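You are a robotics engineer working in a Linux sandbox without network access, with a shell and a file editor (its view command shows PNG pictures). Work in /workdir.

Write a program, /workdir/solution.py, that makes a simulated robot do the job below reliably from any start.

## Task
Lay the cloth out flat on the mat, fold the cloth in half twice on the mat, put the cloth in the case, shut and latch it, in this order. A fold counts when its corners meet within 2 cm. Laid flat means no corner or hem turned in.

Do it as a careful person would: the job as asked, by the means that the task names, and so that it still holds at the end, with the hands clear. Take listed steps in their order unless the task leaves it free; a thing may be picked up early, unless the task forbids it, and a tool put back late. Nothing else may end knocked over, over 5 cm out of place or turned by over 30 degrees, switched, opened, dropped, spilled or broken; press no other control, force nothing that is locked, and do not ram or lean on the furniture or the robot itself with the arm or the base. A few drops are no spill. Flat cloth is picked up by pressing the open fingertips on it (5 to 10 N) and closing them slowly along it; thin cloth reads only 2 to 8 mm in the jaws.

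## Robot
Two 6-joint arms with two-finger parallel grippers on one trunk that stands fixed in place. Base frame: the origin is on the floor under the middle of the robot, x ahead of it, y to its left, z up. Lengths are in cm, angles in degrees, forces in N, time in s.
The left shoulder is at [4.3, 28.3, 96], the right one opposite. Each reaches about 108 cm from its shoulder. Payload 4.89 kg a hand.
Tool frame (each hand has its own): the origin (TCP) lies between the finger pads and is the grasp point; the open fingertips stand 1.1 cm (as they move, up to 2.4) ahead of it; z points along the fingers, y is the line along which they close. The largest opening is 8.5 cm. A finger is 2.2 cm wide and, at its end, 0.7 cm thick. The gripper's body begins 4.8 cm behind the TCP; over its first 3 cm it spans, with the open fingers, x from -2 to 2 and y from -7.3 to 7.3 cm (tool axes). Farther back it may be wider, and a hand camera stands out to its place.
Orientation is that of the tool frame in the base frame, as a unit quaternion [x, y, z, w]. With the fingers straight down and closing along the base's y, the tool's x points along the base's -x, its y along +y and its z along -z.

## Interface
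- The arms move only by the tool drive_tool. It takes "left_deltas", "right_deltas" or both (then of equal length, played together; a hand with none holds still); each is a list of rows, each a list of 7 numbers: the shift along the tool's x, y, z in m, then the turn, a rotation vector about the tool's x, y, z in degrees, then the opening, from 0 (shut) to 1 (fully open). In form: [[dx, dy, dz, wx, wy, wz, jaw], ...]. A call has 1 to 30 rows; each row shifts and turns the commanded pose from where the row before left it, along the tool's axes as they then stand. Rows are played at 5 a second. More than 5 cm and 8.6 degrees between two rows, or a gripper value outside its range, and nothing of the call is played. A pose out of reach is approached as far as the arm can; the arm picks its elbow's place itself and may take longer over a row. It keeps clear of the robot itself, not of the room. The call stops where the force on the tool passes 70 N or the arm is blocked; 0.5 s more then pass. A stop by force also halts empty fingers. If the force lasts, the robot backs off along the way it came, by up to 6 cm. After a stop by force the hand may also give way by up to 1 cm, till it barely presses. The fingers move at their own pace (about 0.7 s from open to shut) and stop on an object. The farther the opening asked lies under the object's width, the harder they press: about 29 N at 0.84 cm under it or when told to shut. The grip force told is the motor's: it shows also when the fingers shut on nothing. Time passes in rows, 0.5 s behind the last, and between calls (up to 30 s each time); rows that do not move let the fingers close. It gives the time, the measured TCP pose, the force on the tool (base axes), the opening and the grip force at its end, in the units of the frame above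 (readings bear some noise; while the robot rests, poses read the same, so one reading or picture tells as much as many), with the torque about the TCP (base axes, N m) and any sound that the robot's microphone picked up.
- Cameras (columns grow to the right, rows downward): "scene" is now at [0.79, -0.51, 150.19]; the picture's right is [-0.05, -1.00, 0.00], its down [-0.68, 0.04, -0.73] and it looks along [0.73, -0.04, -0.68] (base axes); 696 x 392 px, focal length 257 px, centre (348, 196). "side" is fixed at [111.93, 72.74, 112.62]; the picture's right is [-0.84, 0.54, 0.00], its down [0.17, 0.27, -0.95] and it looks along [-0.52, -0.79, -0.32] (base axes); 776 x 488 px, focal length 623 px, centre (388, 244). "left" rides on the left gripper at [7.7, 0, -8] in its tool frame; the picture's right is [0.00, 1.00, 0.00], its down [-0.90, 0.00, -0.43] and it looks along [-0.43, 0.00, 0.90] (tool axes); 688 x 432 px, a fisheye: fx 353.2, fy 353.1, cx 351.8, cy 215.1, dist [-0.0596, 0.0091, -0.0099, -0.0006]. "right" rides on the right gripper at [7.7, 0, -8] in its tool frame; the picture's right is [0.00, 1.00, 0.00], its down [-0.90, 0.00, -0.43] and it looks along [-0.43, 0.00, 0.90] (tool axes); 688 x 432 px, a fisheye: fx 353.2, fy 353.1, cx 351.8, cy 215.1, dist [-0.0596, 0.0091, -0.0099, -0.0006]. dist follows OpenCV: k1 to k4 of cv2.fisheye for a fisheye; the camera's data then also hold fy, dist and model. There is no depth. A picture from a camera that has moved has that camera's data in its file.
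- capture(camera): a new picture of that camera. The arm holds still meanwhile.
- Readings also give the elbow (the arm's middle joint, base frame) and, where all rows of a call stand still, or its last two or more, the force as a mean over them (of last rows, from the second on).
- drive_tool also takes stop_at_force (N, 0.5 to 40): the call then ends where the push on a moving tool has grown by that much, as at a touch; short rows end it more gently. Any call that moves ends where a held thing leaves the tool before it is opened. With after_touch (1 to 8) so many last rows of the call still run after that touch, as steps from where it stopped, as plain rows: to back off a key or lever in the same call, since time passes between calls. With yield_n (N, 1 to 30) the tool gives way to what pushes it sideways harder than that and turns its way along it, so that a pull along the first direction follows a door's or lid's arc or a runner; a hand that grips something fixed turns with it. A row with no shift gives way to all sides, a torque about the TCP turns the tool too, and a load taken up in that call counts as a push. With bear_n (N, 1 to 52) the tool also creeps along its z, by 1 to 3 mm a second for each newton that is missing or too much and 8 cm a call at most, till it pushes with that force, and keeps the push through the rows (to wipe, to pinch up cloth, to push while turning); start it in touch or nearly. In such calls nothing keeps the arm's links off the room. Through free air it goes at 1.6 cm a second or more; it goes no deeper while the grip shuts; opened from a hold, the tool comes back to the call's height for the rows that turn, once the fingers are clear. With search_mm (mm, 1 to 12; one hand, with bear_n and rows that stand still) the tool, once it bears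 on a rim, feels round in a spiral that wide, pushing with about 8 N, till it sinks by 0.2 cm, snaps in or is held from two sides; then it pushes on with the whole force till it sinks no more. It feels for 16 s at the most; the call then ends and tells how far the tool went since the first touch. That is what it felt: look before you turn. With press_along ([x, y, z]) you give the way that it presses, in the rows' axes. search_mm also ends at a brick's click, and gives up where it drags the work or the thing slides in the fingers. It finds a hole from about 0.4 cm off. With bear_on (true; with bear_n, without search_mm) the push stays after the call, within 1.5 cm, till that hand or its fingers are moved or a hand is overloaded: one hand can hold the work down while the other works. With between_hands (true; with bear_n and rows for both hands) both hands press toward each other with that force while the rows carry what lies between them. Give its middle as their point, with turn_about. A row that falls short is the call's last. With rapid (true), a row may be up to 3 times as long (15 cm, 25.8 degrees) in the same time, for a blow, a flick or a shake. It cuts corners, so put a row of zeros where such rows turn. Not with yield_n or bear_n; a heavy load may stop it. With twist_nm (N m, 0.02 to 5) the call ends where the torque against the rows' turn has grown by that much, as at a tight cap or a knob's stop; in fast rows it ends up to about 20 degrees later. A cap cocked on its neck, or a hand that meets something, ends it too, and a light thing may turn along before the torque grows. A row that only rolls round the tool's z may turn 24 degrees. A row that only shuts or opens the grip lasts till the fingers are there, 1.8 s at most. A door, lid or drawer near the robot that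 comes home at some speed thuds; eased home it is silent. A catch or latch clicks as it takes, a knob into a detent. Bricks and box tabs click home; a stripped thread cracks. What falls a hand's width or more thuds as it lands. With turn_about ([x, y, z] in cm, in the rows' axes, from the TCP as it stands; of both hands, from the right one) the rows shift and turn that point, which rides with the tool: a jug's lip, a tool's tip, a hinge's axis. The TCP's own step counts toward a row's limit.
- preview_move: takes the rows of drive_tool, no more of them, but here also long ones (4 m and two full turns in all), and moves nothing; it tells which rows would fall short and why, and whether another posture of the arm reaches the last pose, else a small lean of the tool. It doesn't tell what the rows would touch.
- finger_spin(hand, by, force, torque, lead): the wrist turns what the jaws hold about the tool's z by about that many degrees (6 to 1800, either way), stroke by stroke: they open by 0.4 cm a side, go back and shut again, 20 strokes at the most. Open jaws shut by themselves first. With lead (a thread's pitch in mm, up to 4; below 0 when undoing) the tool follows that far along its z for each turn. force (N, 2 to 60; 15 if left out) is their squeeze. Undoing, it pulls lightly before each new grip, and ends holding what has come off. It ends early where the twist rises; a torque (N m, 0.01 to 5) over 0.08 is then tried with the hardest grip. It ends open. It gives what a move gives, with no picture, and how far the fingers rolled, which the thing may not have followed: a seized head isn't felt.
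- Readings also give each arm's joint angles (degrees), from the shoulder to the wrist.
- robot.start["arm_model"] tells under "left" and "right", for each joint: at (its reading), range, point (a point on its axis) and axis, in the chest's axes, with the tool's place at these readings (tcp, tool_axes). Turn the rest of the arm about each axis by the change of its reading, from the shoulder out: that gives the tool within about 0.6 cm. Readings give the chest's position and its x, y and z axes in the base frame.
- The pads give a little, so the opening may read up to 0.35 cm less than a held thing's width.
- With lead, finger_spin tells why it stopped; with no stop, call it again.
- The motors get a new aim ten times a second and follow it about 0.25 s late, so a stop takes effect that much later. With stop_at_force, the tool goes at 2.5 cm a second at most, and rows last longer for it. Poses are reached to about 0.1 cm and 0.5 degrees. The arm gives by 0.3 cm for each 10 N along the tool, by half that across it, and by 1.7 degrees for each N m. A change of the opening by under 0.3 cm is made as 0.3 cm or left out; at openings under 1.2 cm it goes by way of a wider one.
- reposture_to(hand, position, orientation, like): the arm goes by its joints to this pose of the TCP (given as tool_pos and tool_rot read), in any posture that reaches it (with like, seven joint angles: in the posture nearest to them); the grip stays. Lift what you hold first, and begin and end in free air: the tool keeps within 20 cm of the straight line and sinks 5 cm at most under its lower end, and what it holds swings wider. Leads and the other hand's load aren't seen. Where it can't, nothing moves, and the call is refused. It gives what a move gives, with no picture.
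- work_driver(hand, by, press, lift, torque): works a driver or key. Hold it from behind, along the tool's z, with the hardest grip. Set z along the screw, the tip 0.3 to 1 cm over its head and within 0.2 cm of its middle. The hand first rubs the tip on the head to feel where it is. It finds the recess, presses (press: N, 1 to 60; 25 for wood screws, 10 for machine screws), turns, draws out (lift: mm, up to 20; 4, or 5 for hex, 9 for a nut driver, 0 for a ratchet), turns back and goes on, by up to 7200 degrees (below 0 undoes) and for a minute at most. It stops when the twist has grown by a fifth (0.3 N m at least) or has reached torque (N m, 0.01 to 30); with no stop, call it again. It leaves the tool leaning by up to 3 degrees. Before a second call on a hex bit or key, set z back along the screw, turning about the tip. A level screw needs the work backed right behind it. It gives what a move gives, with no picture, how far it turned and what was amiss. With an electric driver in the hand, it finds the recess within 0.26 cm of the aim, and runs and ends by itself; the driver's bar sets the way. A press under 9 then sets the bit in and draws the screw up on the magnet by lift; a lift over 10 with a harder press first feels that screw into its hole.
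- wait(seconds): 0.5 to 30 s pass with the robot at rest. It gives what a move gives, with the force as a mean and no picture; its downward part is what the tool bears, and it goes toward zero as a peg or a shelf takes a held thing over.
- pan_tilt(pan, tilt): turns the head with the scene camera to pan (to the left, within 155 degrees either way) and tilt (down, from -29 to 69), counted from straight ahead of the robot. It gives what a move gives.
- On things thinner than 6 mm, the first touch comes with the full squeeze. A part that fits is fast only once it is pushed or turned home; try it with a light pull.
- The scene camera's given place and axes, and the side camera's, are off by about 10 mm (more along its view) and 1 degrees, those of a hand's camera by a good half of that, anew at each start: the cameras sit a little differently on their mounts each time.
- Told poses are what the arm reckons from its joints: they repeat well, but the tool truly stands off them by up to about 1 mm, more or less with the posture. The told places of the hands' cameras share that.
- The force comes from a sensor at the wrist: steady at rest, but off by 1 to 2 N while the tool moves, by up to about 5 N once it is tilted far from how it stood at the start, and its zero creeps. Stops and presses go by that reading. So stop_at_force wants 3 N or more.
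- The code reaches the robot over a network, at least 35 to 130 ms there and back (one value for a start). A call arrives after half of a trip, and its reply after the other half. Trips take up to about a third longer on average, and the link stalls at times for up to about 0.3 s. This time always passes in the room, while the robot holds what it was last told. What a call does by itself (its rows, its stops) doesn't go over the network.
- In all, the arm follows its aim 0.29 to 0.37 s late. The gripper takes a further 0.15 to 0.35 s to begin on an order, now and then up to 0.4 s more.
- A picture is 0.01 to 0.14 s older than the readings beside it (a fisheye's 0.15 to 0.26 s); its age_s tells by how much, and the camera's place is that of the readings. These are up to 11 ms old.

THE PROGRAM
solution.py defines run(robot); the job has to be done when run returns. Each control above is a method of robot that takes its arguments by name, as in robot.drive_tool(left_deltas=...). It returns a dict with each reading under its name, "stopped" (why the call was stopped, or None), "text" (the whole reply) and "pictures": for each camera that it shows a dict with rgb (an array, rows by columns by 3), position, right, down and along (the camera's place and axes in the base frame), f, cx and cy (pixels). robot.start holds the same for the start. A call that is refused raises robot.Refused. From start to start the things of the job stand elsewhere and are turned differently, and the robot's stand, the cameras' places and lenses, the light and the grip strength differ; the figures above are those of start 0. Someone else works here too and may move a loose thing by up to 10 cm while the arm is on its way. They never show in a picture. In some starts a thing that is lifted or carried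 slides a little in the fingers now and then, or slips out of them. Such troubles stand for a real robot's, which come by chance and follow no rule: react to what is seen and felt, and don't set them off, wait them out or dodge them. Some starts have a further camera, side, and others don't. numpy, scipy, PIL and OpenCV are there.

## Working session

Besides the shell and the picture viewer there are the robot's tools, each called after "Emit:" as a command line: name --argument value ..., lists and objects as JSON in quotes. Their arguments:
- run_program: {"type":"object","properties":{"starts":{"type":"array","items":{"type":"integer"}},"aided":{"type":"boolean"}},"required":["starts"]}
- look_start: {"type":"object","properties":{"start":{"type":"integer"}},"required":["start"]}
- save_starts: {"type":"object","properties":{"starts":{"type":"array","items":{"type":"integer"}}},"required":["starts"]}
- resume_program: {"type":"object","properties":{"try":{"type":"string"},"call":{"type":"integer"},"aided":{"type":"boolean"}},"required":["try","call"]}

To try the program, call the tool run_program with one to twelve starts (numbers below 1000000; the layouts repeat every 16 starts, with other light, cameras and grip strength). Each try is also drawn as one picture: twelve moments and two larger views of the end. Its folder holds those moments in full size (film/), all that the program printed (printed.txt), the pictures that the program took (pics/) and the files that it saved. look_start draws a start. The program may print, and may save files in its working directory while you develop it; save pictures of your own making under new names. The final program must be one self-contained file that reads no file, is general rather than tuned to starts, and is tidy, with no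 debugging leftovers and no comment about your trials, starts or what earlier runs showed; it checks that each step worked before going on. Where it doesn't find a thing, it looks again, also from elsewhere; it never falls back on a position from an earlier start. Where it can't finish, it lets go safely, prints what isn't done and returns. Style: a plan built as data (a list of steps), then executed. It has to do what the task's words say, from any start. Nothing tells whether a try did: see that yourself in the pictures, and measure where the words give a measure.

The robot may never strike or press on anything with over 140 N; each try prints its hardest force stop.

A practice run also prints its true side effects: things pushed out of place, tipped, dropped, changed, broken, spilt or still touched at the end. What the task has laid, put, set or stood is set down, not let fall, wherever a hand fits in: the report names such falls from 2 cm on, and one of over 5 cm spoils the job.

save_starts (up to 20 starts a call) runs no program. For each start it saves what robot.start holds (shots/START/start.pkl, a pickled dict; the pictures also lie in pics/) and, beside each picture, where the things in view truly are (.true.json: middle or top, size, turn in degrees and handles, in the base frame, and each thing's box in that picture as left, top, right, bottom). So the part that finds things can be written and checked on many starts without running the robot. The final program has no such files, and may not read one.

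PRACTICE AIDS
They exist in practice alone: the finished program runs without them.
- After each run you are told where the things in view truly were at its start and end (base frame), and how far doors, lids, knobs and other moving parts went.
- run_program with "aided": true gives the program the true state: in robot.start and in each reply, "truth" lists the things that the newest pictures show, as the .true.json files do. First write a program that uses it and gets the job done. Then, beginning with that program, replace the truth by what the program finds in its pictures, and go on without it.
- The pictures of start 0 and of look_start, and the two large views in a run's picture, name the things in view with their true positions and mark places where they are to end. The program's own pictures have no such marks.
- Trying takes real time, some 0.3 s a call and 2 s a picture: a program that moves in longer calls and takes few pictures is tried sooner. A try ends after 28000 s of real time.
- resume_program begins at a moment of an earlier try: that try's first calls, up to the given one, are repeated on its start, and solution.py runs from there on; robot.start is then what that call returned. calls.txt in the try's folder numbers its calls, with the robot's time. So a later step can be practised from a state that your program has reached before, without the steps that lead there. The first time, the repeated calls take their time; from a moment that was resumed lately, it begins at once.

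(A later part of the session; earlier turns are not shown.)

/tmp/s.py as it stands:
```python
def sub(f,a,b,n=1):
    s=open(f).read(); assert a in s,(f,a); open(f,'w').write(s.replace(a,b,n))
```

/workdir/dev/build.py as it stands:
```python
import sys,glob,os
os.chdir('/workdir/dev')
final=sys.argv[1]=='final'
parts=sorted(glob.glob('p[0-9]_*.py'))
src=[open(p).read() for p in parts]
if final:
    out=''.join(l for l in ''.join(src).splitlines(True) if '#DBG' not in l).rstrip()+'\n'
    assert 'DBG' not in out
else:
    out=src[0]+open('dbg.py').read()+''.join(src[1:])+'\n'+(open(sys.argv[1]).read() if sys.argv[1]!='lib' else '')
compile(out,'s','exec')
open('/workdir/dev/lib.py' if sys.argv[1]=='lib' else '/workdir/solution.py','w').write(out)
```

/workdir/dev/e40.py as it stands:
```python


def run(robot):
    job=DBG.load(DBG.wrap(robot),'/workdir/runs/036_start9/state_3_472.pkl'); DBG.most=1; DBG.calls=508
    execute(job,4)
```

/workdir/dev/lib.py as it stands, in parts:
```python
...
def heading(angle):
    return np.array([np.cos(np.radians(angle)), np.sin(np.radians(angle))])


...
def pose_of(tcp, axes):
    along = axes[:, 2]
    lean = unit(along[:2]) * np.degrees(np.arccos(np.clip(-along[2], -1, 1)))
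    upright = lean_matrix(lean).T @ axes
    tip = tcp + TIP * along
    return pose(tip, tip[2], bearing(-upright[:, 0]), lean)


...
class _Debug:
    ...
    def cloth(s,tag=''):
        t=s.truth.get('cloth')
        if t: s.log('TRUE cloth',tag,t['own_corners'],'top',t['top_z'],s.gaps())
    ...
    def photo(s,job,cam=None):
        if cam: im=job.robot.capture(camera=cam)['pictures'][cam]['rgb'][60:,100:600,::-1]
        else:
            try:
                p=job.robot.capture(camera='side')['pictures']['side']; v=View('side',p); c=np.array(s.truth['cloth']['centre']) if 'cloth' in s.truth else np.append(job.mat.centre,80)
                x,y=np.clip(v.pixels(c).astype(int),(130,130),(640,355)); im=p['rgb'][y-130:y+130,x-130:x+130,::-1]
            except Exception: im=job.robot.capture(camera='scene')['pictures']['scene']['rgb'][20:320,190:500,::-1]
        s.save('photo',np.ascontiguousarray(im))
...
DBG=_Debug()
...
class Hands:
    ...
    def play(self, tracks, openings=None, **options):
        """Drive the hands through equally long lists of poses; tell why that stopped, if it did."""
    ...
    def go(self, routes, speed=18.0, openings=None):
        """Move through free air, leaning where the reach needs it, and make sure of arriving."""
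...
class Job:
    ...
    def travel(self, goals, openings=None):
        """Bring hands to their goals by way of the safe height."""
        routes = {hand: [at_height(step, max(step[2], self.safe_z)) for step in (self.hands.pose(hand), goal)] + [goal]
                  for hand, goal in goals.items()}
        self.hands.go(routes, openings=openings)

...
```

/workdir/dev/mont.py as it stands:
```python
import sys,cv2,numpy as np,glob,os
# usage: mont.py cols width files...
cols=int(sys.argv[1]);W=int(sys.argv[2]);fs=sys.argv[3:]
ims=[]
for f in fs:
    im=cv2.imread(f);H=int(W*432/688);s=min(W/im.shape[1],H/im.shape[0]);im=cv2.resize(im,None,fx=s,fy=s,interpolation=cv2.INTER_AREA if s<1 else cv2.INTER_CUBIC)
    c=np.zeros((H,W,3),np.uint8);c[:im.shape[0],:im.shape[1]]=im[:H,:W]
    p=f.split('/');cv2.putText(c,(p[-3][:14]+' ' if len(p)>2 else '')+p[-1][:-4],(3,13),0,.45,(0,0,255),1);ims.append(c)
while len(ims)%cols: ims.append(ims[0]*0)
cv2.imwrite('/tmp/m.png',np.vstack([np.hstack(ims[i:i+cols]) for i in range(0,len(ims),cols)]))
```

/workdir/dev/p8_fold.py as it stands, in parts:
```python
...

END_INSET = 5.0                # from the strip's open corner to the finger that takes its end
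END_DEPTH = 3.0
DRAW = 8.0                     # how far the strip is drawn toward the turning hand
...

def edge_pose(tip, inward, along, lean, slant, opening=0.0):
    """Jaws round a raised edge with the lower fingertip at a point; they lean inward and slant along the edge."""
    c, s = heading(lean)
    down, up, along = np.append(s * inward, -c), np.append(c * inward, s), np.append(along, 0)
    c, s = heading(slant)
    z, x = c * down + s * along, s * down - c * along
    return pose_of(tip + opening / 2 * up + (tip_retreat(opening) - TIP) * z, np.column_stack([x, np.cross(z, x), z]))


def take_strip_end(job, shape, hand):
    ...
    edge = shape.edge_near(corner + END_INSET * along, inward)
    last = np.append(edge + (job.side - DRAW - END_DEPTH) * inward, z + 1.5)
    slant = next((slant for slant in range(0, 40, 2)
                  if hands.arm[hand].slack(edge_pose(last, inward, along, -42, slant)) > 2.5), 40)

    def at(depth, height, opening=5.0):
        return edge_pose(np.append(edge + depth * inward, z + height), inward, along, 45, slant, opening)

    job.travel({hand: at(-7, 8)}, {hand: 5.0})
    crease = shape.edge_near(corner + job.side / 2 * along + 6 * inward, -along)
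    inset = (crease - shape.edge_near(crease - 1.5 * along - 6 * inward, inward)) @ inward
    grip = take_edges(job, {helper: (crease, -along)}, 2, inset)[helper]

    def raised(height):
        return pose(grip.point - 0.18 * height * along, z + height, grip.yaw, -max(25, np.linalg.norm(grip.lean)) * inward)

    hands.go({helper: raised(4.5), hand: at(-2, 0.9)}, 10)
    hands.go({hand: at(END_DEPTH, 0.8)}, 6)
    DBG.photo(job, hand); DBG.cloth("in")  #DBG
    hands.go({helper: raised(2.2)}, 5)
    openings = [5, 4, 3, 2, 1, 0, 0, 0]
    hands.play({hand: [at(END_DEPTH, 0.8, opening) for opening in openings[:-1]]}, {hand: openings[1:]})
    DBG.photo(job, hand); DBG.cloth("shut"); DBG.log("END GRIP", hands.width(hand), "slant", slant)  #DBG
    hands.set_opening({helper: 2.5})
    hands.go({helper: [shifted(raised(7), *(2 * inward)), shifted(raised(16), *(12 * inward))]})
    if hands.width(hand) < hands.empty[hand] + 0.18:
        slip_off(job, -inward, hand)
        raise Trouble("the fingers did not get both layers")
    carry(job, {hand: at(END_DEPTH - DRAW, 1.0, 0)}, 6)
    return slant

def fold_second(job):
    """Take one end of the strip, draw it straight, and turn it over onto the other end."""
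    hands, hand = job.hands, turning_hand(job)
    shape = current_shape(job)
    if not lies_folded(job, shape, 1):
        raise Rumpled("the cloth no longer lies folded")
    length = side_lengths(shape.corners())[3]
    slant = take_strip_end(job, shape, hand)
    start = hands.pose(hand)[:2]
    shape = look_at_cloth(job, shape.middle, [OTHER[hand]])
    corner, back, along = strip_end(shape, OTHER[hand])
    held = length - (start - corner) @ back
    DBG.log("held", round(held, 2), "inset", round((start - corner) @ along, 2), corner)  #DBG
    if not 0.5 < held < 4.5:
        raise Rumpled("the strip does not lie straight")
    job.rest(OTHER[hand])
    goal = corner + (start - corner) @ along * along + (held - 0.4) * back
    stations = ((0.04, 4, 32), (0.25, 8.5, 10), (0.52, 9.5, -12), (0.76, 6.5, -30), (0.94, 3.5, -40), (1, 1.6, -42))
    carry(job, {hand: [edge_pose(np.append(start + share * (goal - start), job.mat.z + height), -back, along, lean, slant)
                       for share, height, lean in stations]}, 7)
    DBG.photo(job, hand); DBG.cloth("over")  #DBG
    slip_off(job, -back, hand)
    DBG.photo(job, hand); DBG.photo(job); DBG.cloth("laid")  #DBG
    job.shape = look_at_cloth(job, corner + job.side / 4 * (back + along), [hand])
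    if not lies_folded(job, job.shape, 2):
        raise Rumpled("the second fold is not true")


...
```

View /tmp/m.png

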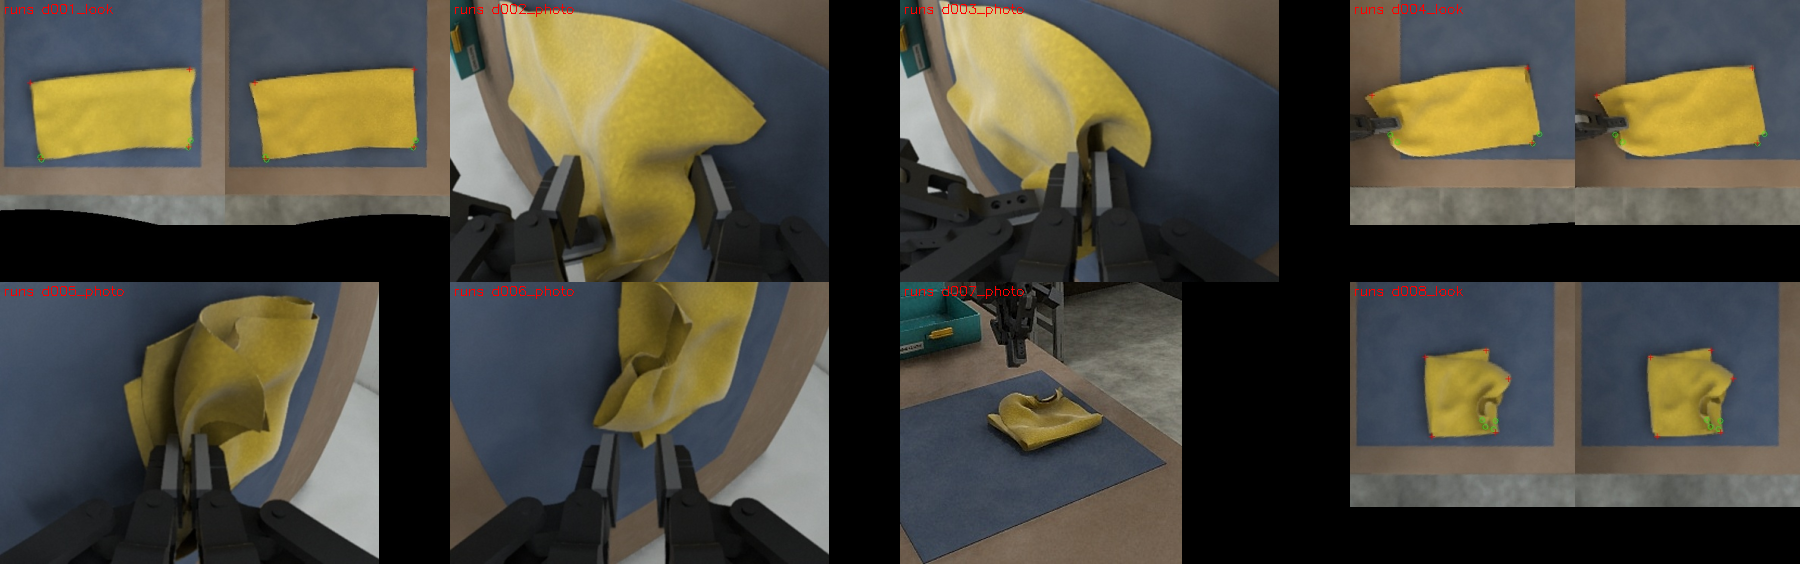

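```bash
cd /workdir/dev; cat > /tmp/ed.py <<'E'
exec(open('/tmp/s.py').read())
f='/workdir/dev/p8_fold.py'
sub(f,'''    def at(depth, height, opening=5.0):
        return edge_pose(np.append(edge + depth * inward, z + height), inward, along, 45, slant, opening)
''','''    def at(depth, height, opening=5.0, aside=0.0):
        return edge_pose(np.append(edge + depth * inward + aside * along, z + height), inward, along, 45, slant, opening)
''')
sub(f,'''    hands.go({helper: raised(4.5), hand: at(-2, 0.9)}, 10)
    hands.go({hand: at(END_DEPTH, 0.8)}, 6)
''','''    hands.go({helper: raised(6), hand: at(-2, 0.9, aside=2)}, 10)
    DBG.photo(job, hand)  #DBG
    hands.go({hand: at(END_DEPTH, 0.8, aside=2)}, 6)
''')
sub(f,'hands.go({helper: raised(2.2)}, 5)','hands.go({helper: raised(2.2), hand: at(END_DEPTH, 0.8)}, 5)\n    DBG.photo(job, hand)  #DBG')
sub(f,'END_INSET = 5.0','END_INSET = 6.0')
sub(f,'END_DEPTH = 3.0','END_DEPTH = 2.7')
sub(f,'''    DBG.photo(job, hand); DBG.photo(job); DBG.cloth("laid")  #DBG
''','''    DBG.photo(job, hand); DBG.photo(job); DBG.cloth("laid")  #DBG
''')
E
python3 /tmp/ed.py; python3 build.py e40.py
```

```text
(no output)
```

Emit:
resume_program --try "047_start9" --call 508 --aided true

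```text
start 9: the program ran to its end; ended at 952 s after 36 calls; force stops 0; side effects: none; picture: runs/064_start9/film.png
truly, at the start (base frame, cm): cloth middle [74.1, 30.3, 75.8], its own corners [[79.9, 36.4, 74.1], [78.1, 28.0, 74.1], [64.4, 23.9, 74.1], [77.8, 30.4, 77.0]], 24% lying open; mat top [81.0, 0.0, 74.2], turned -90.0 degrees; case top [87.2, -32.0, 74.4], turned 165.0 degrees; case lid middle [83.7, -44.7, 88.7], turned to 112.0 degrees (shut 0.0, open 112.0); case middle [87.3, -31.6, 76.9], turned 165.0 degrees; case latch middle [90.2, -21.1, 78.4], turned to 75.0 degrees (shut 0.0, open 75.0)
truly, at the end (base frame, cm): cloth middle [72.6, 5.2, 74.6], its own corners [[67.8, -9.1, 74.3], [66.7, -8.3, 74.6], [67.6, 18.0, 76.6], [66.9, 18.0, 75.8]], 48% lying open; mat top [81.0, 0.0, 74.2], turned -90.0 degrees; case top [76.0, -45.0, 74.4], turned 180.0 degrees
truly, parts that move: case lid turns from 0 (shut) to 112 (open) degrees: 112 at the start, 112 to 112 on the way, 112 at the end; case latch turns from 0 (shut) to 75 (open) degrees: 75 at the start, 75 to 75 on the way, 75 at the end
Setback in 'fold the cloth again': the strip does not lie straight.
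```

```bash
cd /workdir; cut -c1-230 runs/064_start9/log.txt | grep -v "  view\|saved\|drive"; python3 dev/mont.py 4 450 runs/064_start9/d0*.jpg
```

```text
[508 0s] STEP fold the cloth again
[516 901s] TRUE cloth look [[68.3, -15.7, 74.3], [67.0, -15.2, 74.6], [64.9, 10.8, 75.3], [65.3, 11.0, 75.1]] top 76.1 d01,12,23,30,02,13=[ 1.4 26.1  0.5 26.9 26.7 26.3] open 0.50
[516 901s] area 388
[516 901s] folded? 1 [ 0.41  1.64  0.18 -0.08] gaps [0.04 0.51 0.6  0.35] out 0.77
[520 911s]   edge right [79.6  6.4] [-0.67  1.  ]
[522 916s]   landed [(np.float64(0.01), [-0.37, 0.15, -0.01])]
[524 921s] GRIP [('right', 2, 3.8, array([75.9,  7.1]), 0.2, True)]
[528 925s] TRUE cloth in [[68.9, -15.6, 74.3], [67.7, -15.2, 74.6], [70.0, 10.3, 75.6], [69.2, 10.3, 75.1]] top 82.7 d01,12,23,30,02,13=[ 1.3 25.6  0.9 25.9 26.  25.5] open 0.40
[532 930s] TRUE cloth shut [[68.9, -15.7, 74.3], [67.8, -15.1, 74.6], [69.1, 10.3, 76.3], [67.0, 9.3, 75.0]] top 79.0 d01,12,23,30,02,13=[ 1.3 25.5  2.7 25.1 26.1 24.4] open 0.42
[532 930s] END GRIP 0.2 slant 14
[541 945s] TRUE cloth look [[67.8, -9.4, 74.3], [66.7, -8.6, 74.6], [68.4, 18.3, 76.4], [66.7, 17.1, 75.7]] top 77.3 d01,12,23,30,02,13=[ 1.4 27.   2.2 26.6 27.8 25.7] open 0.48
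[541 945s] area 379
[541 945s] held -0.07 inset 4.51 [66.72 -9.67]
[541 945s] TROUBLE the strip does not lie straight
```

View /tmp/m.png

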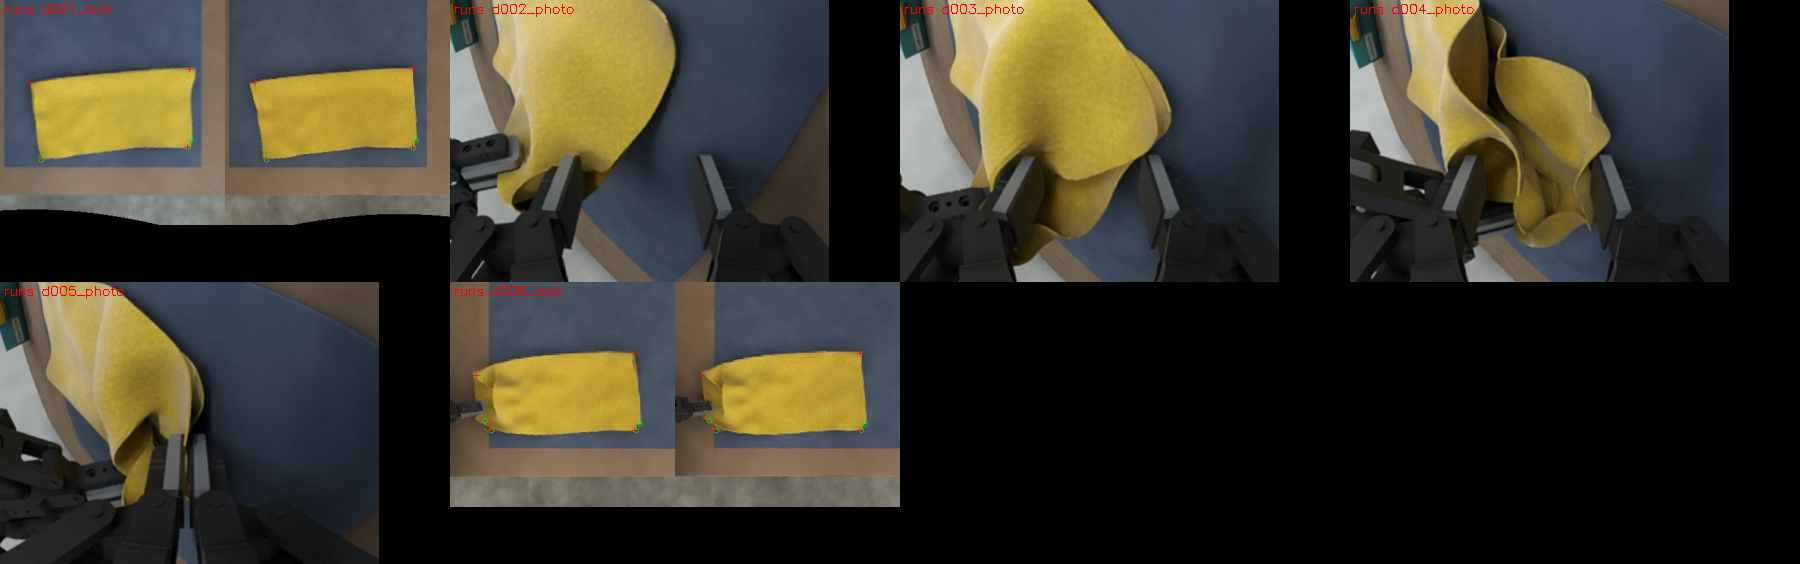

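```bash
cd /workdir/dev; cat > /tmp/ed.py <<'E'
exec(open('/tmp/s.py').read())
f='/workdir/dev/p8_fold.py'
sub(f,'lean, slant, opening=0.0):','lean, slant, opening=0.0, roll=0.0):')
sub(f,'''    return pose_of(tip + opening''','''    c, s = heading(roll)
    up, x = c * up + s * x, c * x - s * up
    return pose_of(tip + opening''')
sub(f,'''    def at(depth, height, opening=5.0, aside=0.0):
        return edge_pose(np.append(edge + depth * inward + aside * along, z + height), inward, along, 45, slant, opening)
''','''    def at(depth, height, opening, aside=0.0, roll=0.0):
        tip = np.append(edge + depth * inward + aside * along, z + height)
        return edge_pose(tip, inward, along, 45, slant, opening, roll)
''')
sub(f,'job.travel({hand: at(-7, 8)}, {hand: 5.0})','job.travel({hand: at(-8, 8, 7)}, {hand: 7.0})')
s=open(f).read()
a=s.index('    hands.go({helper: raised(6)'); b=s.index('    DBG.photo(job, hand); DBG.cloth("shut")')
s=s[:a]+'''    hands.go({helper: raised(5), hand: at(-2.5, 1.1, 7, 2.3, 30)}, 10)
    DBG.photo(job, hand); DBG.photo(job)  #DBG
    hands.go({hand: at(END_DEPTH, 1.0, 7, 2.3, 30)}, 6)
    DBG.photo(job, hand); DBG.photo(job); DBG.cloth("in")  #DBG
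    hands.go({helper: raised(2.2), hand: at(END_DEPTH, 1.0, 7, 0.5, 15)}, 5)
    DBG.photo(job, hand)  #DBG
    shares = np.maximum(np.linspace(1, -0.3, 10), 0)
    hands.play({hand: [at(END_DEPTH, 1.0, 7 * share, 0.5 * share, 15 * share) for share in shares[:-1]]},
               {hand: 7 * shares[1:]})
'''+s[b:]
open(f,'w').write(s)
E
python3 /tmp/ed.py; python3 build.py e40.py
```

```text
(no output)
```

Emit:
resume_program --try "047_start9" --call 508 --aided true

```text
start 9: the program ran to its end; ended at 1127 s after 135 calls; force stops 0; side effects: none; picture: runs/065_start9/film.png
truly, at the start (base frame, cm): cloth middle [74.1, 30.3, 75.8], its own corners [[79.9, 36.4, 74.1], [78.1, 28.0, 74.1], [64.4, 23.9, 74.1], [77.8, 30.4, 77.0]], 24% lying open; mat top [81.0, 0.0, 74.2], turned -90.0 degrees; case top [87.2, -32.0, 74.4], turned 165.0 degrees; case lid middle [83.7, -44.7, 88.7], turned to 112.0 degrees (shut 0.0, open 112.0); case middle [87.3, -31.6, 76.9], turned 165.0 degrees; case latch middle [90.2, -21.1, 78.4], turned to 75.0 degrees (shut 0.0, open 75.0)
truly, at the end (base frame, cm): cloth middle [86.9, -32.2, 74.8], its own corners [[82.8, -23.6, 74.5], [82.7, -23.8, 74.7], [81.6, -24.8, 74.6], [83.5, -25.0, 74.8]], 27% lying open; mat top [81.0, 0.0, 74.2], turned -90.0 degrees; case top [87.3, -32.1, 74.4], turned 164.0 degrees
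truly, parts that move: case lid turns from 0 (shut) to 112 (open) degrees: 112 at the start, -0 to 112 on the way, -0 at the end; case latch turns from 0 (shut) to 75 (open) degrees: 75 at the start, 0 to 75 on the way, 0 at the end
The cloth is folded and in the case, which is shut and latched.
```

```bash
cd /workdir; cut -c1-230 runs/065_start9/log.txt | grep -v "  view\|saved"; python3 dev/mont.py 5 380 runs/065_start9/d0*.jpg
```

```text
[508 0s] STEP fold the cloth again
[509 896s]   drive  l [ 51.9  35.9 109.3  -0.   -0.1   0. ] w8.53 F[-0.5  0.3  0. ] | r [ 52.1 -36.1 109.2   0.   -0.2   0.1] w8.53 F[-0.2  1.  -0.4]  
[513 901s]   drive  l [ 71.7  12.3 110.   -0.    0.1   0.3] w8.53 F[-0.8  0.1 -0.5] | r [ 71.5 -13.8 110.2  -0.   -0.3   0. ] w8.53 F[-0.6  0.4 -0.3]  
[516 901s] TRUE cloth look [[68.3, -15.7, 74.3], [67.0, -15.2, 74.6], [64.9, 10.8, 75.3], [65.3, 11.0, 75.1]] top 76.1 d01,12,23,30,02,13=[ 1.4 26.1  0.5 26.9 26.7 26.3] open 0.50
[516 901s] area 388
[516 901s] folded? 1 [ 0.47  1.68  0.13 -0.12] gaps [0.03 0.58 0.42 0.33] out 0.64
[517 906s]   drive  l [ 70.8  16.9  84.1  12.   20.1 -42.1] w7.00 F[-0.4 -0.1  1. ] | r [ 71.5 -13.8 110.2  -0.   -0.2   0. ] w8.53 F[-0.5  0.5 -1. ]  
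[518 911s]   drive  l [ 70.7  16.9  84.1  12.   20.1 -42.1] w7.00 F[-0.2  0.1  0.5] | r [78.5  6.3 84.1 95.8 -1.8  0.1] w7.04 F[-0.1  0.8  0.4]  
[520 911s]   edge right [79.6  6.4] [-0.68  0.92]
[521 914s]   drive  l [ 70.7  16.9  84.1  12.   20.1 -42.1] w7.00 F[-0.2  0.1  0.6] | r [77.8  7.2 74.8 95.9 -1.8 -0.5] w3.84 F[-0.3  0.7  0.4]  
[522 917s]   drive {'bear_n': 20, 'bear_on': True} l [ 70.7  16.9  84.   12.   20.1 -42.1] w7.00 F[-0.2  0.1  0.5] | r [77.8  7.2 74.  95.8 -1.8 -0.3] w3.92 F[-1.9 -1.  14.8]  
[522 917s]   landed [(np.float64(0.01), [-0.24, 0.21, 0.02])]
[523 920s]   drive {'bear_n': 20, 'bear_on': True} l [ 70.7  16.9  84.   12.   20.1 -42.1] w7.00 F[-0.3 -0.6  0. ] | r [76.5  7.  74.2 95.4 -3.4 -0.2] w0.52 F[12.   2.3 18. ]  
[524 921s]   drive  l [ 70.7  16.9  84.   12.   20.1 -42.1] w7.00 F[-0.3 -0.4  0.1] | r [75.8  7.  74.5 95.4 -3.9 -0.2] w0.20 F[0.  0.9 0. ]  
[524 921s] GRIP [('right', 2, 3.8, array([75.9,  7. ]), 0.2, True)]
[525 923s]   drive  l [ 71.9  11.5  76.5 -18.6  19.6 -42.4] w7.00 F[-0.8  0.1  0.6] | r [75.   6.9 79.2 96.  -2.8 24.7] w0.20 F[ 3.  -1.5 -0.6]  
[528 926s]   drive  l [ 72.5   6.3  76.5 -18.6  19.6 -42.3] w7.00 F[-0.6  0.3  0.2] | r [75.   6.9 79.2 95.9 -2.7 24.7] w0.20 F[ 3.  -2.1 -0.6]  
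[530 926s] TRUE cloth in [[68.7, -15.7, 74.3], [67.6, -15.3, 74.7], [65.3, 11.4, 75.4], [65.3, 11.0, 75.1]] top 82.9 d01,12,23,30,02,13=[ 1.2 26.8  0.5 26.9 27.3 26.4] open 0.43
[531 928s]   drive  l [ 71.4   6.1  76.7  -3.8  19.8 -42.7] w7.00 F[ 0.  -0.1  1.1] | r [75.4  6.9 76.3 95.4 -2.6 24.8] w0.20 F[ 2.6 -1.9  0.3]  
[533 930s]   drive  l [ 71.5   9.2  75.4  11.6  20.2 -42.4] w0.20 F[ 2.8 -3.7  2.6] | r [75.3  7.1 76.1 95.6 -2.8 24.8] w0.20 F[-0.8  1.2 -2.4]  
[534 930s] TRUE cloth shut [[68.8, -15.6, 74.3], [67.7, -15.0, 74.7], [63.7, 10.6, 75.4], [65.1, 11.0, 74.8]] top 80.2 d01,12,23,30,02,13=[ 1.3 25.9  1.6 26.9 26.7 26.1] open 0.46
[534 930s] END GRIP 0.2 slant 14
[535 933s]   drive  l [ 71.4   9.3  75.2  12.   20.1 -42.1] w0.20 F[ 0.5 -0.9  1.1] | r [75.2  7.2 76.  95.7 -3.  24.8] w2.48 F[ 2.1 -1.7 -0.4]  
[536 935s]   drive  l [ 71.4   9.3  75.2  12.   20.1 -42.1] w0.20 F[0.  0.  0.9] | r [74.4 -5.5 90.4 95.4 -1.9 24.9] w2.48 F[ 2.8 -1.8 -0.2]  
[537 938s]   drive  l [ 70.6  17.3  75.1  11.4  19.7 -42.3] w0.20 F[-0.1 -0.9  1.1] | r [74.4 -5.5 90.4 95.4 -1.8 24.8] w2.48 F[ 3.2 -1.7 -0.3]  
[538 943s]   drive  l [ 70.6  17.3  75.1  11.4  19.7 -42.3] w0.20 F[ 0.  -0.9  1. ] | r [ 68.5 -14.8 110.2   0.3  -0.2   0.1] w8.53 F[ 0.   1.3 -0.5]  
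[541 946s]   drive  l [ 70.6  17.3  75.1  11.4  19.7 -42.3] w0.20 F[ 0.  -0.9  1. ] | r [ 66.3  -2.7 110.2  -0.2  -0.1   0. ] w8.53 F[0.  0.3 0. ]  
[543 946s] TRUE cloth look [[69.2, -7.9, 74.3], [67.9, -7.1, 74.6], [62.7, 16.4, 76.5], [63.2, 16.6, 74.8]] top 78.4 d01,12,23,30,02,13=[ 1.6 24.1  1.8 25.2 25.3 24.2] open 0.48
[543 946s] area 386
[543 946s] held 2.28 inset 7.03 [68.57 -8.25]
[544 951s]   drive  l [ 70.6  17.2  75.1  11.4  19.7 -42.3] w0.20 F[-0.1 -0.8  1.2] | r [ 52.1 -36.1 109.1  -0.2  -0.1   0.1] w8.53 F[-0.1  0.8  0. ]  
[545 956s]   drive  l [75.  -4.9 75.7  5.9 12.6 39.6] w0.20 F[0.7 0.5 1.6] | r [ 52.1 -36.  109.1  -0.2  -0.1   0. ] w8.53 F[-0.8  0.7  0.1]  
[546 956s] TRUE cloth over [[69.2, -7.8, 74.3], [68.0, -7.1, 74.5], [69.3, -8.9, 74.3], [69.4, -6.4, 76.4]] top 79.3 d01,12,23,30,02,13=[1.4 2.2 3.3 2.5 1.1 2.5] open 0.25
[547 958s]   drive  l [75.  -4.9 75.7  5.9 12.6 39.5] w1.59 F[0.7 0.5 1.4] | r [ 52.1 -36.  109.1  -0.2  -0.1   0. ] w8.53 F[-0.6  0.7  0.1]  
[548 960s]   drive  l [76.  -9.8 80.7  6.  20.7 33.9] w1.59 F[0.5 0.  0.9] | r [ 52.1 -36.  109.1  -0.2  -0.1   0. ] w8.53 F[-0.7  0.7  0.1]  
[550 960s] TRUE cloth laid [[69.2, -7.8, 74.3], [68.0, -7.1, 74.3], [68.9, -9.2, 74.3], [68.6, -7.2, 74.5]] top 76.8 d01,12,23,30,02,13=[1.4 2.3 2.  0.9 1.4 0.6] open 0.27
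[551 964s]   drive  l [ 68.9  12.8 110.1   0.    0.2  -0.3] w8.53 F[-0.1  0.  -0.3] | r [ 52.2 -36.  109.1   0.2   0.2   0. ] w8.53 F[-0.3  0.5  0.3]  
[554 967s]   drive  l [ 66.9   0.7 110.1  -0.    0.2   0. ] w8.53 F[-0.4  0.3  0. ] | r [ 52.1 -36.  109.1   0.2   0.2   0. ] w8.53 F[-0.5  0.6  0.2]  
[556 967s] TRUE cloth look [[69.2, -7.8, 74.3], [68.0, -7.1, 74.3], [68.9, -9.2, 74.3], [68.6, -7.2, 74.5]] top 76.8 d01,12,23,30,02,13=[1.4 2.3 2.  0.9 1.4 0.6] open 0.27
[556 967s] area 207
[556 967s] folded? 2 [0.79 1.67 0.33 0.63] gaps [0.58 0.39 1.14 0.71] out 0.32
[556 967s] STEP put the cloth in the case
[556 967s] folded? 2 [0.79 1.67 0.33 0.63] gaps [0.58 0.39 1.14 0.71] out 0.32
[557 972s]   drive  l [ 52.   36.1 109.3   0.   -0.2   0.1] w8.53 F[-0.5 -0.6 -0.7] | r [ 52.2 -36.  109.1   0.2   0.2   0. ] w8.53 F[-0.8  0.4  0. ]  
[558 974s]   drive  l [ 52.   36.1 109.3   0.   -0.3   0.2] w8.53 F[-0.4 -0.6 -0.4] | r [ 68.1 -32.6 118.1 -25.    3.6  -1.6] w8.53 F[-1.1  0.4 -0.2]  
[561 978s]   drive  l [ 52.   36.  109.3   0.   -0.3   0.2] w8.53 F[-0.2  0.2 -0.3] | r [ 67.9 -55.3 118.2  20.1   3.7   1.5] w8.53 F[-0.3  1.  -0.3]  
[563 978s] case Case(centre=array([ 76.15, -45.24]), yaw=np.float64(89.17418542008598), z=np.float64(74.04001999974001), lid=112.0) 0.94 TRUE {'name': 'case', 'top': [76.0, -45.0, 74.4], 'size': [18.0, 18.0], 'yaw': 180.0, 'centre
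[564 985s]   drive  l [ 52.   36.1 109.3   0.   -0.3   0.2] w8.53 F[-0.7 -0.3 -0.4] | r [73.2  3.8 83.9 10.3  0.4 -3.5] w7.04 F[-1.5  1.2  0.3]  
[566 985s]   edge right [72.7  5.5] [ 0.01 -0.05]
[567 988s]   drive  l [ 52.   36.1 109.3   0.   -0.3   0.2] w8.53 F[-0.6 -0.4 -0.5] | r [73.1  3.8 74.7 10.3  0.9 -3.5] w4.52 F[-1.1  1.1  0.4]  
[568 990s]   drive {'bear_n': 20, 'bear_on': True} l [ 52.   36.1 109.3   0.   -0.2   0.2] w8.53 F[-0.4 -0.1 -0.6] | r [73.   3.9 74.  10.4  0.7 -3. ] w4.67 F[-5.8  1.  15. ]  
[568 990s]   landed [(np.float64(-0.03), [0.15, 0.1, 0.04])]
[569 994s]   drive {'bear_n': 20, 'bear_on': True} l [ 52.   36.1 109.3   0.   -0.2   0.2] w8.53 F[-0.5 -0.1 -0.8] | r [73.4  2.1 74.3 10.2  1.7 -7.7] w0.72 F[-4.5 14.6 17.2]  
[570 995s]   drive  l [ 52.   36.1 109.3   0.   -0.3   0.2] w8.53 F[-0.2 -0.3 -0.5] | r [73.4  1.5 74.8 10.2  1.7 -8.5] w0.24 F[-2.1  1.7 -0.2]  
[570 995s] GRIP [('right', 4, 4.5, array([73.4,  1.7]), 0.24, True)]
[570 995s] TRUE cloth scooped [[69.0, -9.1, 74.3], [68.4, -9.1, 74.3], [68.7, -11.1, 74.3], [68.7, -9.1, 74.5]] top 77.3 d01,12,23,30,02,13=[0.6 2.  2.  0.4 2.  0.4] open 0.24
[572 998s]   drive  l [ 52.   36.1 109.3   0.   -0.3   0.2] w8.53 F[-0.4 -0.4 -0.3] | r [74.4 -3.3 88.1 10.4 -0.2 -0.1] w0.24 F[-0.8  0.4 -0.1]  
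[572 998s] TRUE cloth hanging [[68.3, -2.6, 76.4], [67.9, -3.5, 76.6], [69.1, -3.5, 76.0], [69.5, -4.2, 78.3]] top 90.3 d01,12,23,30,02,13=[1.  1.3 2.4 2.8 1.3 2.4] open 0.09
[574 1003s]   drive  l [ 52.   36.  109.3   0.   -0.3   0.2] w8.53 F[-0.2  0.2 -0.4] | r [ 63.8 -45.1  96.9 -90.7  -9.9   0.5] w0.24 F[0.  1.2 0. ]  
[576 1003s] in place? 1.0 228
[577 1010s]   drive  l [ 52.   36.1 109.3   0.   -0.3   0.2] w8.53 F[-0.2  0.6 -0.2] | r [ 79.9 -45.3  76.4 -90.6 -19.9   0.1] w0.24 F[-0.5  0.6  0.3]  
[578 1010s] TRUE cloth set down [[69.3, -38.1, 74.5], [69.2, -38.3, 74.7], [68.5, -39.6, 74.6], [70.2, -39.3, 74.8]] top 79.0 d01,12,23,30,02,13=[0.3 1.5 1.7 1.5 1.7 1.4] open 0.24
[579 1012s]   drive  l [ 52.   36.1 109.3   0.   -0.3   0.2] w8.53 F[-0.2  0.6 -0.4] | r [ 79.9 -45.3  76.5 -90.5 -19.6   0.2] w1.93 F[-2.9  0.6  2.4]  
[580 1014s]   drive  l [ 52.   36.  109.3   0.   -0.3   0.2] w8.53 F[-0.3  0.6 -0.5] | r [ 81.5 -45.3  85.3 -90.9 -10.5   0.2] w1.96 F[-0.2  0.8  0. ]  
[582 1017s]   drive  l [ 52.   36.  109.3   0.   -0.3   0.2] w8.53 F[-0.5  0.1 -0.4] | r [ 76.1 -43.7 104.2 -91.    0.1  -0.2] w8.53 F[-0.5  0.  -0.2]  
[584 1017s] TRUE cloth stowed [[69.8, -38.0, 74.5], [69.8, -38.1, 74.7], [69.0, -39.4, 74.6], [70.8, -39.1, 74.8]] top 77.2 d01,12,23,30,02,13=[0.2 1.5 1.8 1.5 1.6 1.4] open 0.26
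[584 1017s] in case 190.6875 [13.77 12.86 13.64 14.75] -1.5729660954165183
[584 1017s] STEP put the case back
[585 1021s]   drive  l [ 52.   36.1 109.3   0.   -0.3   0.2] w8.53 F[ 0.   0.3 -0.5] | r [ 68.1 -32.5 118.  -25.1   3.9  -1.7] w8.53 F[-1.1  0.5 -0.2]  
[588 1025s]   drive  l [ 52.   36.  109.3   0.   -0.3   0.2] w8.53 F[ 0.   0.5 -0.2] | r [ 67.9 -55.2 118.2  20.1   3.6   1.6] w8.53 F[-0.3  0.5 -0.2]  
[590 1025s] case Case(centre=array([ 76.59, -45.35]), yaw=np.float64(88.54589723855094), z=np.float64(74.04001999974001), lid=np.float64(110.89945516443984)) 0.91 TRUE {'name': 'case', 'top': [76.4, -44.9, 74.4], 'size': [18.0, 18
[590 1025s] carry options [np.float64(0.9), np.float64(3.7), np.float64(2.4)]
[591 1031s]   drive  l [ 52.   36.1 109.3   0.   -0.3   0.2] w8.53 F[-0.1  0.5 -0.2] | r [ 67.5 -46.2  86.  -91.5  -0.   -0.2] w5.04 F[-0.6 -0.4  0.6]  
[593 1031s] in place? 0.97 301
[594 1034s]   drive  l [ 52.   36.1 109.3   0.   -0.3   0.2] w8.53 F[0.1 0.3 0.2] | r [ 67.3 -46.1  81.  -91.5  -0.   -0.2] w3.04 F[-0.6  0.   0.6]  
[595 1036s]   drive {'stop_at_force': 5.0} l [ 52.   36.1 109.3   0.   -0.3   0.2] w8.53 F[0.1 0.4 0.4] | r [ 67.5 -46.1  77.1 -91.5   0.1   0.2] w3.04 F[-0.8  0.3  1. ]  
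[596 1038s]   drive  l [ 52.   36.1 109.3   0.   -0.3   0.2] w8.53 F[-0.   0.4  0.3] | r [ 67.4 -46.1  77.1 -91.1  -0.1   0.2] w0.32 F[-2.1  0.5  0.9]  
[597 1039s]   drive  l [ 52.   36.  109.3   0.   -0.3   0.2] w8.53 F[-0.2  0.4  0.2] | r [ 67.4 -46.2  77.7 -91.6  -0.6   0. ] w0.32 F[-0.5  0.9 -5.5]  
[598 1042s]   drive  l [ 52.   36.1 109.3   0.   -0.3   0.2] w8.53 F[-0.2  0.3  0.2] | r [  78.4  -30.8   78.3 -105.9    0.8    0. ] w0.32 F[-0.5 -0.4 -6.1]  
[599 1044s]   drive  l [ 52.   36.  109.3   0.   -0.3   0.2] w8.53 F[-0.3  0.4  0.2] | r [  78.2  -30.7   77.1 -105.8    0.7    0.1] w0.28 F[-1.3 -0.1 -3.7]  
[600 1046s]   drive  l [ 52.   36.1 109.3   0.   -0.3   0.2] w8.53 F[-0.1  0.4  0.3] | r [  78.3  -30.8   77.1 -106.     0.2   -0. ] w3.00 F[-0.9 -0.3 -0.7]  
[601 1051s]   drive  l [ 52.   36.1 109.3   0.   -0.3   0.2] w8.53 F[0.  0.1 0.5] | r [ 79.5 -19.6 118.2 -25.    5.3  -1.3] w8.53 F[-0.3  0.6  0.2]  
[604 1054s]   drive  l [ 52.   36.  109.3   0.   -0.3   0.2] w8.53 F[-0.2  0.2 -0.3] | r [ 79.2 -42.3 118.1  20.4   3.9   1.4] w8.53 F[-0.8  0.   0.4]  
[606 1054s] case Case(centre=array([ 87.48, -32.43]), yaw=np.float64(73.25043277535576), z=np.float64(74.04001999974001), lid=np.float64(110.89945516443984)) 0.93 TRUE {'name': 'case', 'top': [87.4, -32.0, 74.4], 'size': [18.0, 18
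[606 1054s] STEP shut the lid
[607 1058s]   drive  l [ 52.   36.1 109.3   0.   -0.3   0.2] w8.53 F[-0.2  0.6 -0.4] | r [ 79.5 -19.7 118.2 -25.1   5.2  -1. ] w8.53 F[-1.1 -0.4 -0.4]  
[610 1062s]   drive  l [ 52.   36.  109.3   0.   -0.3   0.2] w8.53 F[-0.5  0.5 -0.4] | r [ 79.2 -42.5 118.2  20.1   4.    1.8] w8.53 F[-0.7  0.4  0. ]  
[612 1062s] case Case(centre=array([ 87.51, -32.37]), yaw=np.float64(73.20040805814364), z=np.float64(74.04001999974001), lid=np.float64(111.22672618405153)) 0.93 TRUE {'name': 'case', 'top': [87.4, -32.0, 74.4], 'size': [18.0, 18
[613 1066s]   drive  l [ 52.   36.  109.3   0.   -0.3   0.2] w8.53 F[ 0.2  0.5 -0.1] | r [ 75.2 -45.6 101.5 -16.9  -0.2  -0.1] w2.76 F[-1.   0.8  0.3]  
[615 1066s] in place? 0.88 283
[616 1070s]   drive {'stop_at_force': 4.0} l [ 52.   36.  109.3   0.   -0.3   0.2] w8.53 F[0.3 0.5 0. ] | r [ 75.2 -45.7  96.5 -16.8  -0.2  -0.1] w2.76 F[-0.5  0.5  0.2]  
[617 1075s]   drive  l [ 52.   36.1 109.3   0.   -0.3   0.2] w8.53 F[0.2 0.7 0.1] | r [ 82.4 -23.8  84.7  17.5  22.8 -42.5] w2.81 F[-5.8  4.4 -1.8]  
[618 1078s]   drive  l [ 52.   36.1 109.3   0.   -0.3   0.2] w8.53 F[0.2 0.9 0. ] | r [ 80.9 -20.3  81.8  25.3  22.7 -42.1] w2.81 F[-4.4  3.4 -1.5]  ['heard: thud']
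[618 1078s] lid sounds True
[619 1083s]   drive  l [ 52.   36.  109.3   0.   -0.3   0.2] w8.53 F[ 0.1  0.5 -0.2] | r [ 79.6 -19.5 118.2 -25.    5.3  -1.3] w8.53 F[-0.5  0.1 -0.5]  
[622 1087s]   drive  l [ 52.   36.  109.3   0.   -0.3   0.2] w8.53 F[ 0.   0.3 -0.5] | r [ 79.3 -42.4 118.1  19.9   3.8   1.4] w8.53 F[-0.2  0.2 -0.6]  
[624 1087s] case Case(centre=array([ 87.63, -31.9 ]), yaw=np.float64(73.89277096005463), z=np.float64(74.04001999974001), lid=np.float64(-4.973672080233155)) 0.91 TRUE {'name': 'case', 'top': [87.4, -32.0, 74.4], 'size': [18.0, 18
[624 1087s] STEP latch the lid
[625 1091s]   drive  l [ 52.   36.  109.3   0.   -0.3   0.2] w8.53 F[-0.4 -0.5 -0.2] | r [ 91.8 -21.7  92.2 -16.1   1.9   0.5] w8.48 F[-0.2  0.   0.1]  
[627 1091s] latch reach 12.41 75.0
[628 1098s]   drive  l [ 52.   36.  109.3   0.   -0.3   0.2] w8.53 F[-0.9 -0.1 -0.3] | r [ 91.9 -16.7  83.   74.2   0.9   0.3] w0.00 F[-0.6  0.5  0.6]  
[630 1098s] in place? 0.72 235
[631 1102s]   drive  l [ 52.   36.  109.3   0.   -0.3   0.2] w8.53 F[-0.8  0.  -0.1] | r [ 91.8 -17.7  75.   73.7   0.2  -0. ] w0.00 F[-0.5  0.4 -0.4]  
[632 1106s]   drive  l [ 52.   36.  109.3   0.   -0.3   0.2] w8.53 F[-0.6  0.1 -0.2] | r [ 90.7 -21.4  78.8  73.7   0.2  -0. ] w0.00 F[-0.4  1.2 -0.2]  ['heard: click']
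[632 1106s] click True
[633 1108s]   drive  l [ 52.   36.1 109.3   0.   -0.3   0.2] w8.53 F[-0.5  0.2  0. ] | r [ 91.7 -17.7  82.   74.2  -0.3  -0.1] w0.00 F[-0.8  0.  -0.7]  
[634 1113s]   drive  l [ 52.   36.  109.3   0.   -0.3   0.2] w8.53 F[-0.2 -0.2  0.3] | r [ 79.6 -19.2 118.1 -25.    5.8  -1. ] w8.48 F[-0.1  0.4  0.1]  
[637 1117s]   drive  l [ 52.   36.  109.3   0.   -0.3   0.2] w8.53 F[-0.4  0.   0.4] | r [ 79.3 -41.9 118.1  19.6   3.7   1.3] w8.48 F[ 0.4  0.6 -0.3]  
[639 1117s] case Case(centre=array([ 87.53, -32.04]), yaw=np.float64(74.10194001091249), z=np.float64(74.04001999974001), lid=0.0) 0.92 TRUE {'name': 'case', 'top': [87.3, -32.1, 74.4], 'size': [18.0, 18.0], 'yaw': 164.0, 'centre'
[640 1122s]   drive  l [ 52.   36.  109.3   0.   -0.3   0.2] w8.53 F[-0.4  0.1  0.3] | r [ 91.6 -21.8  92.1 -15.8   1.8   0.7] w8.48 F[-0.1  0.5 -0.2]  
[642 1122s] latch reach 10.01 0.0
[642 1122s] STEP bring the hands clear
[643 1127s]   drive  l [ 52.   36.  109.3   0.   -0.3   0.2] w8.53 F[ 0.1 -0.1 -0.1] | r [ 52.  -35.9 109.1  -0.2   0.1  -0.1] w8.48 F[ 0.6  1.1 -0.2]  
```

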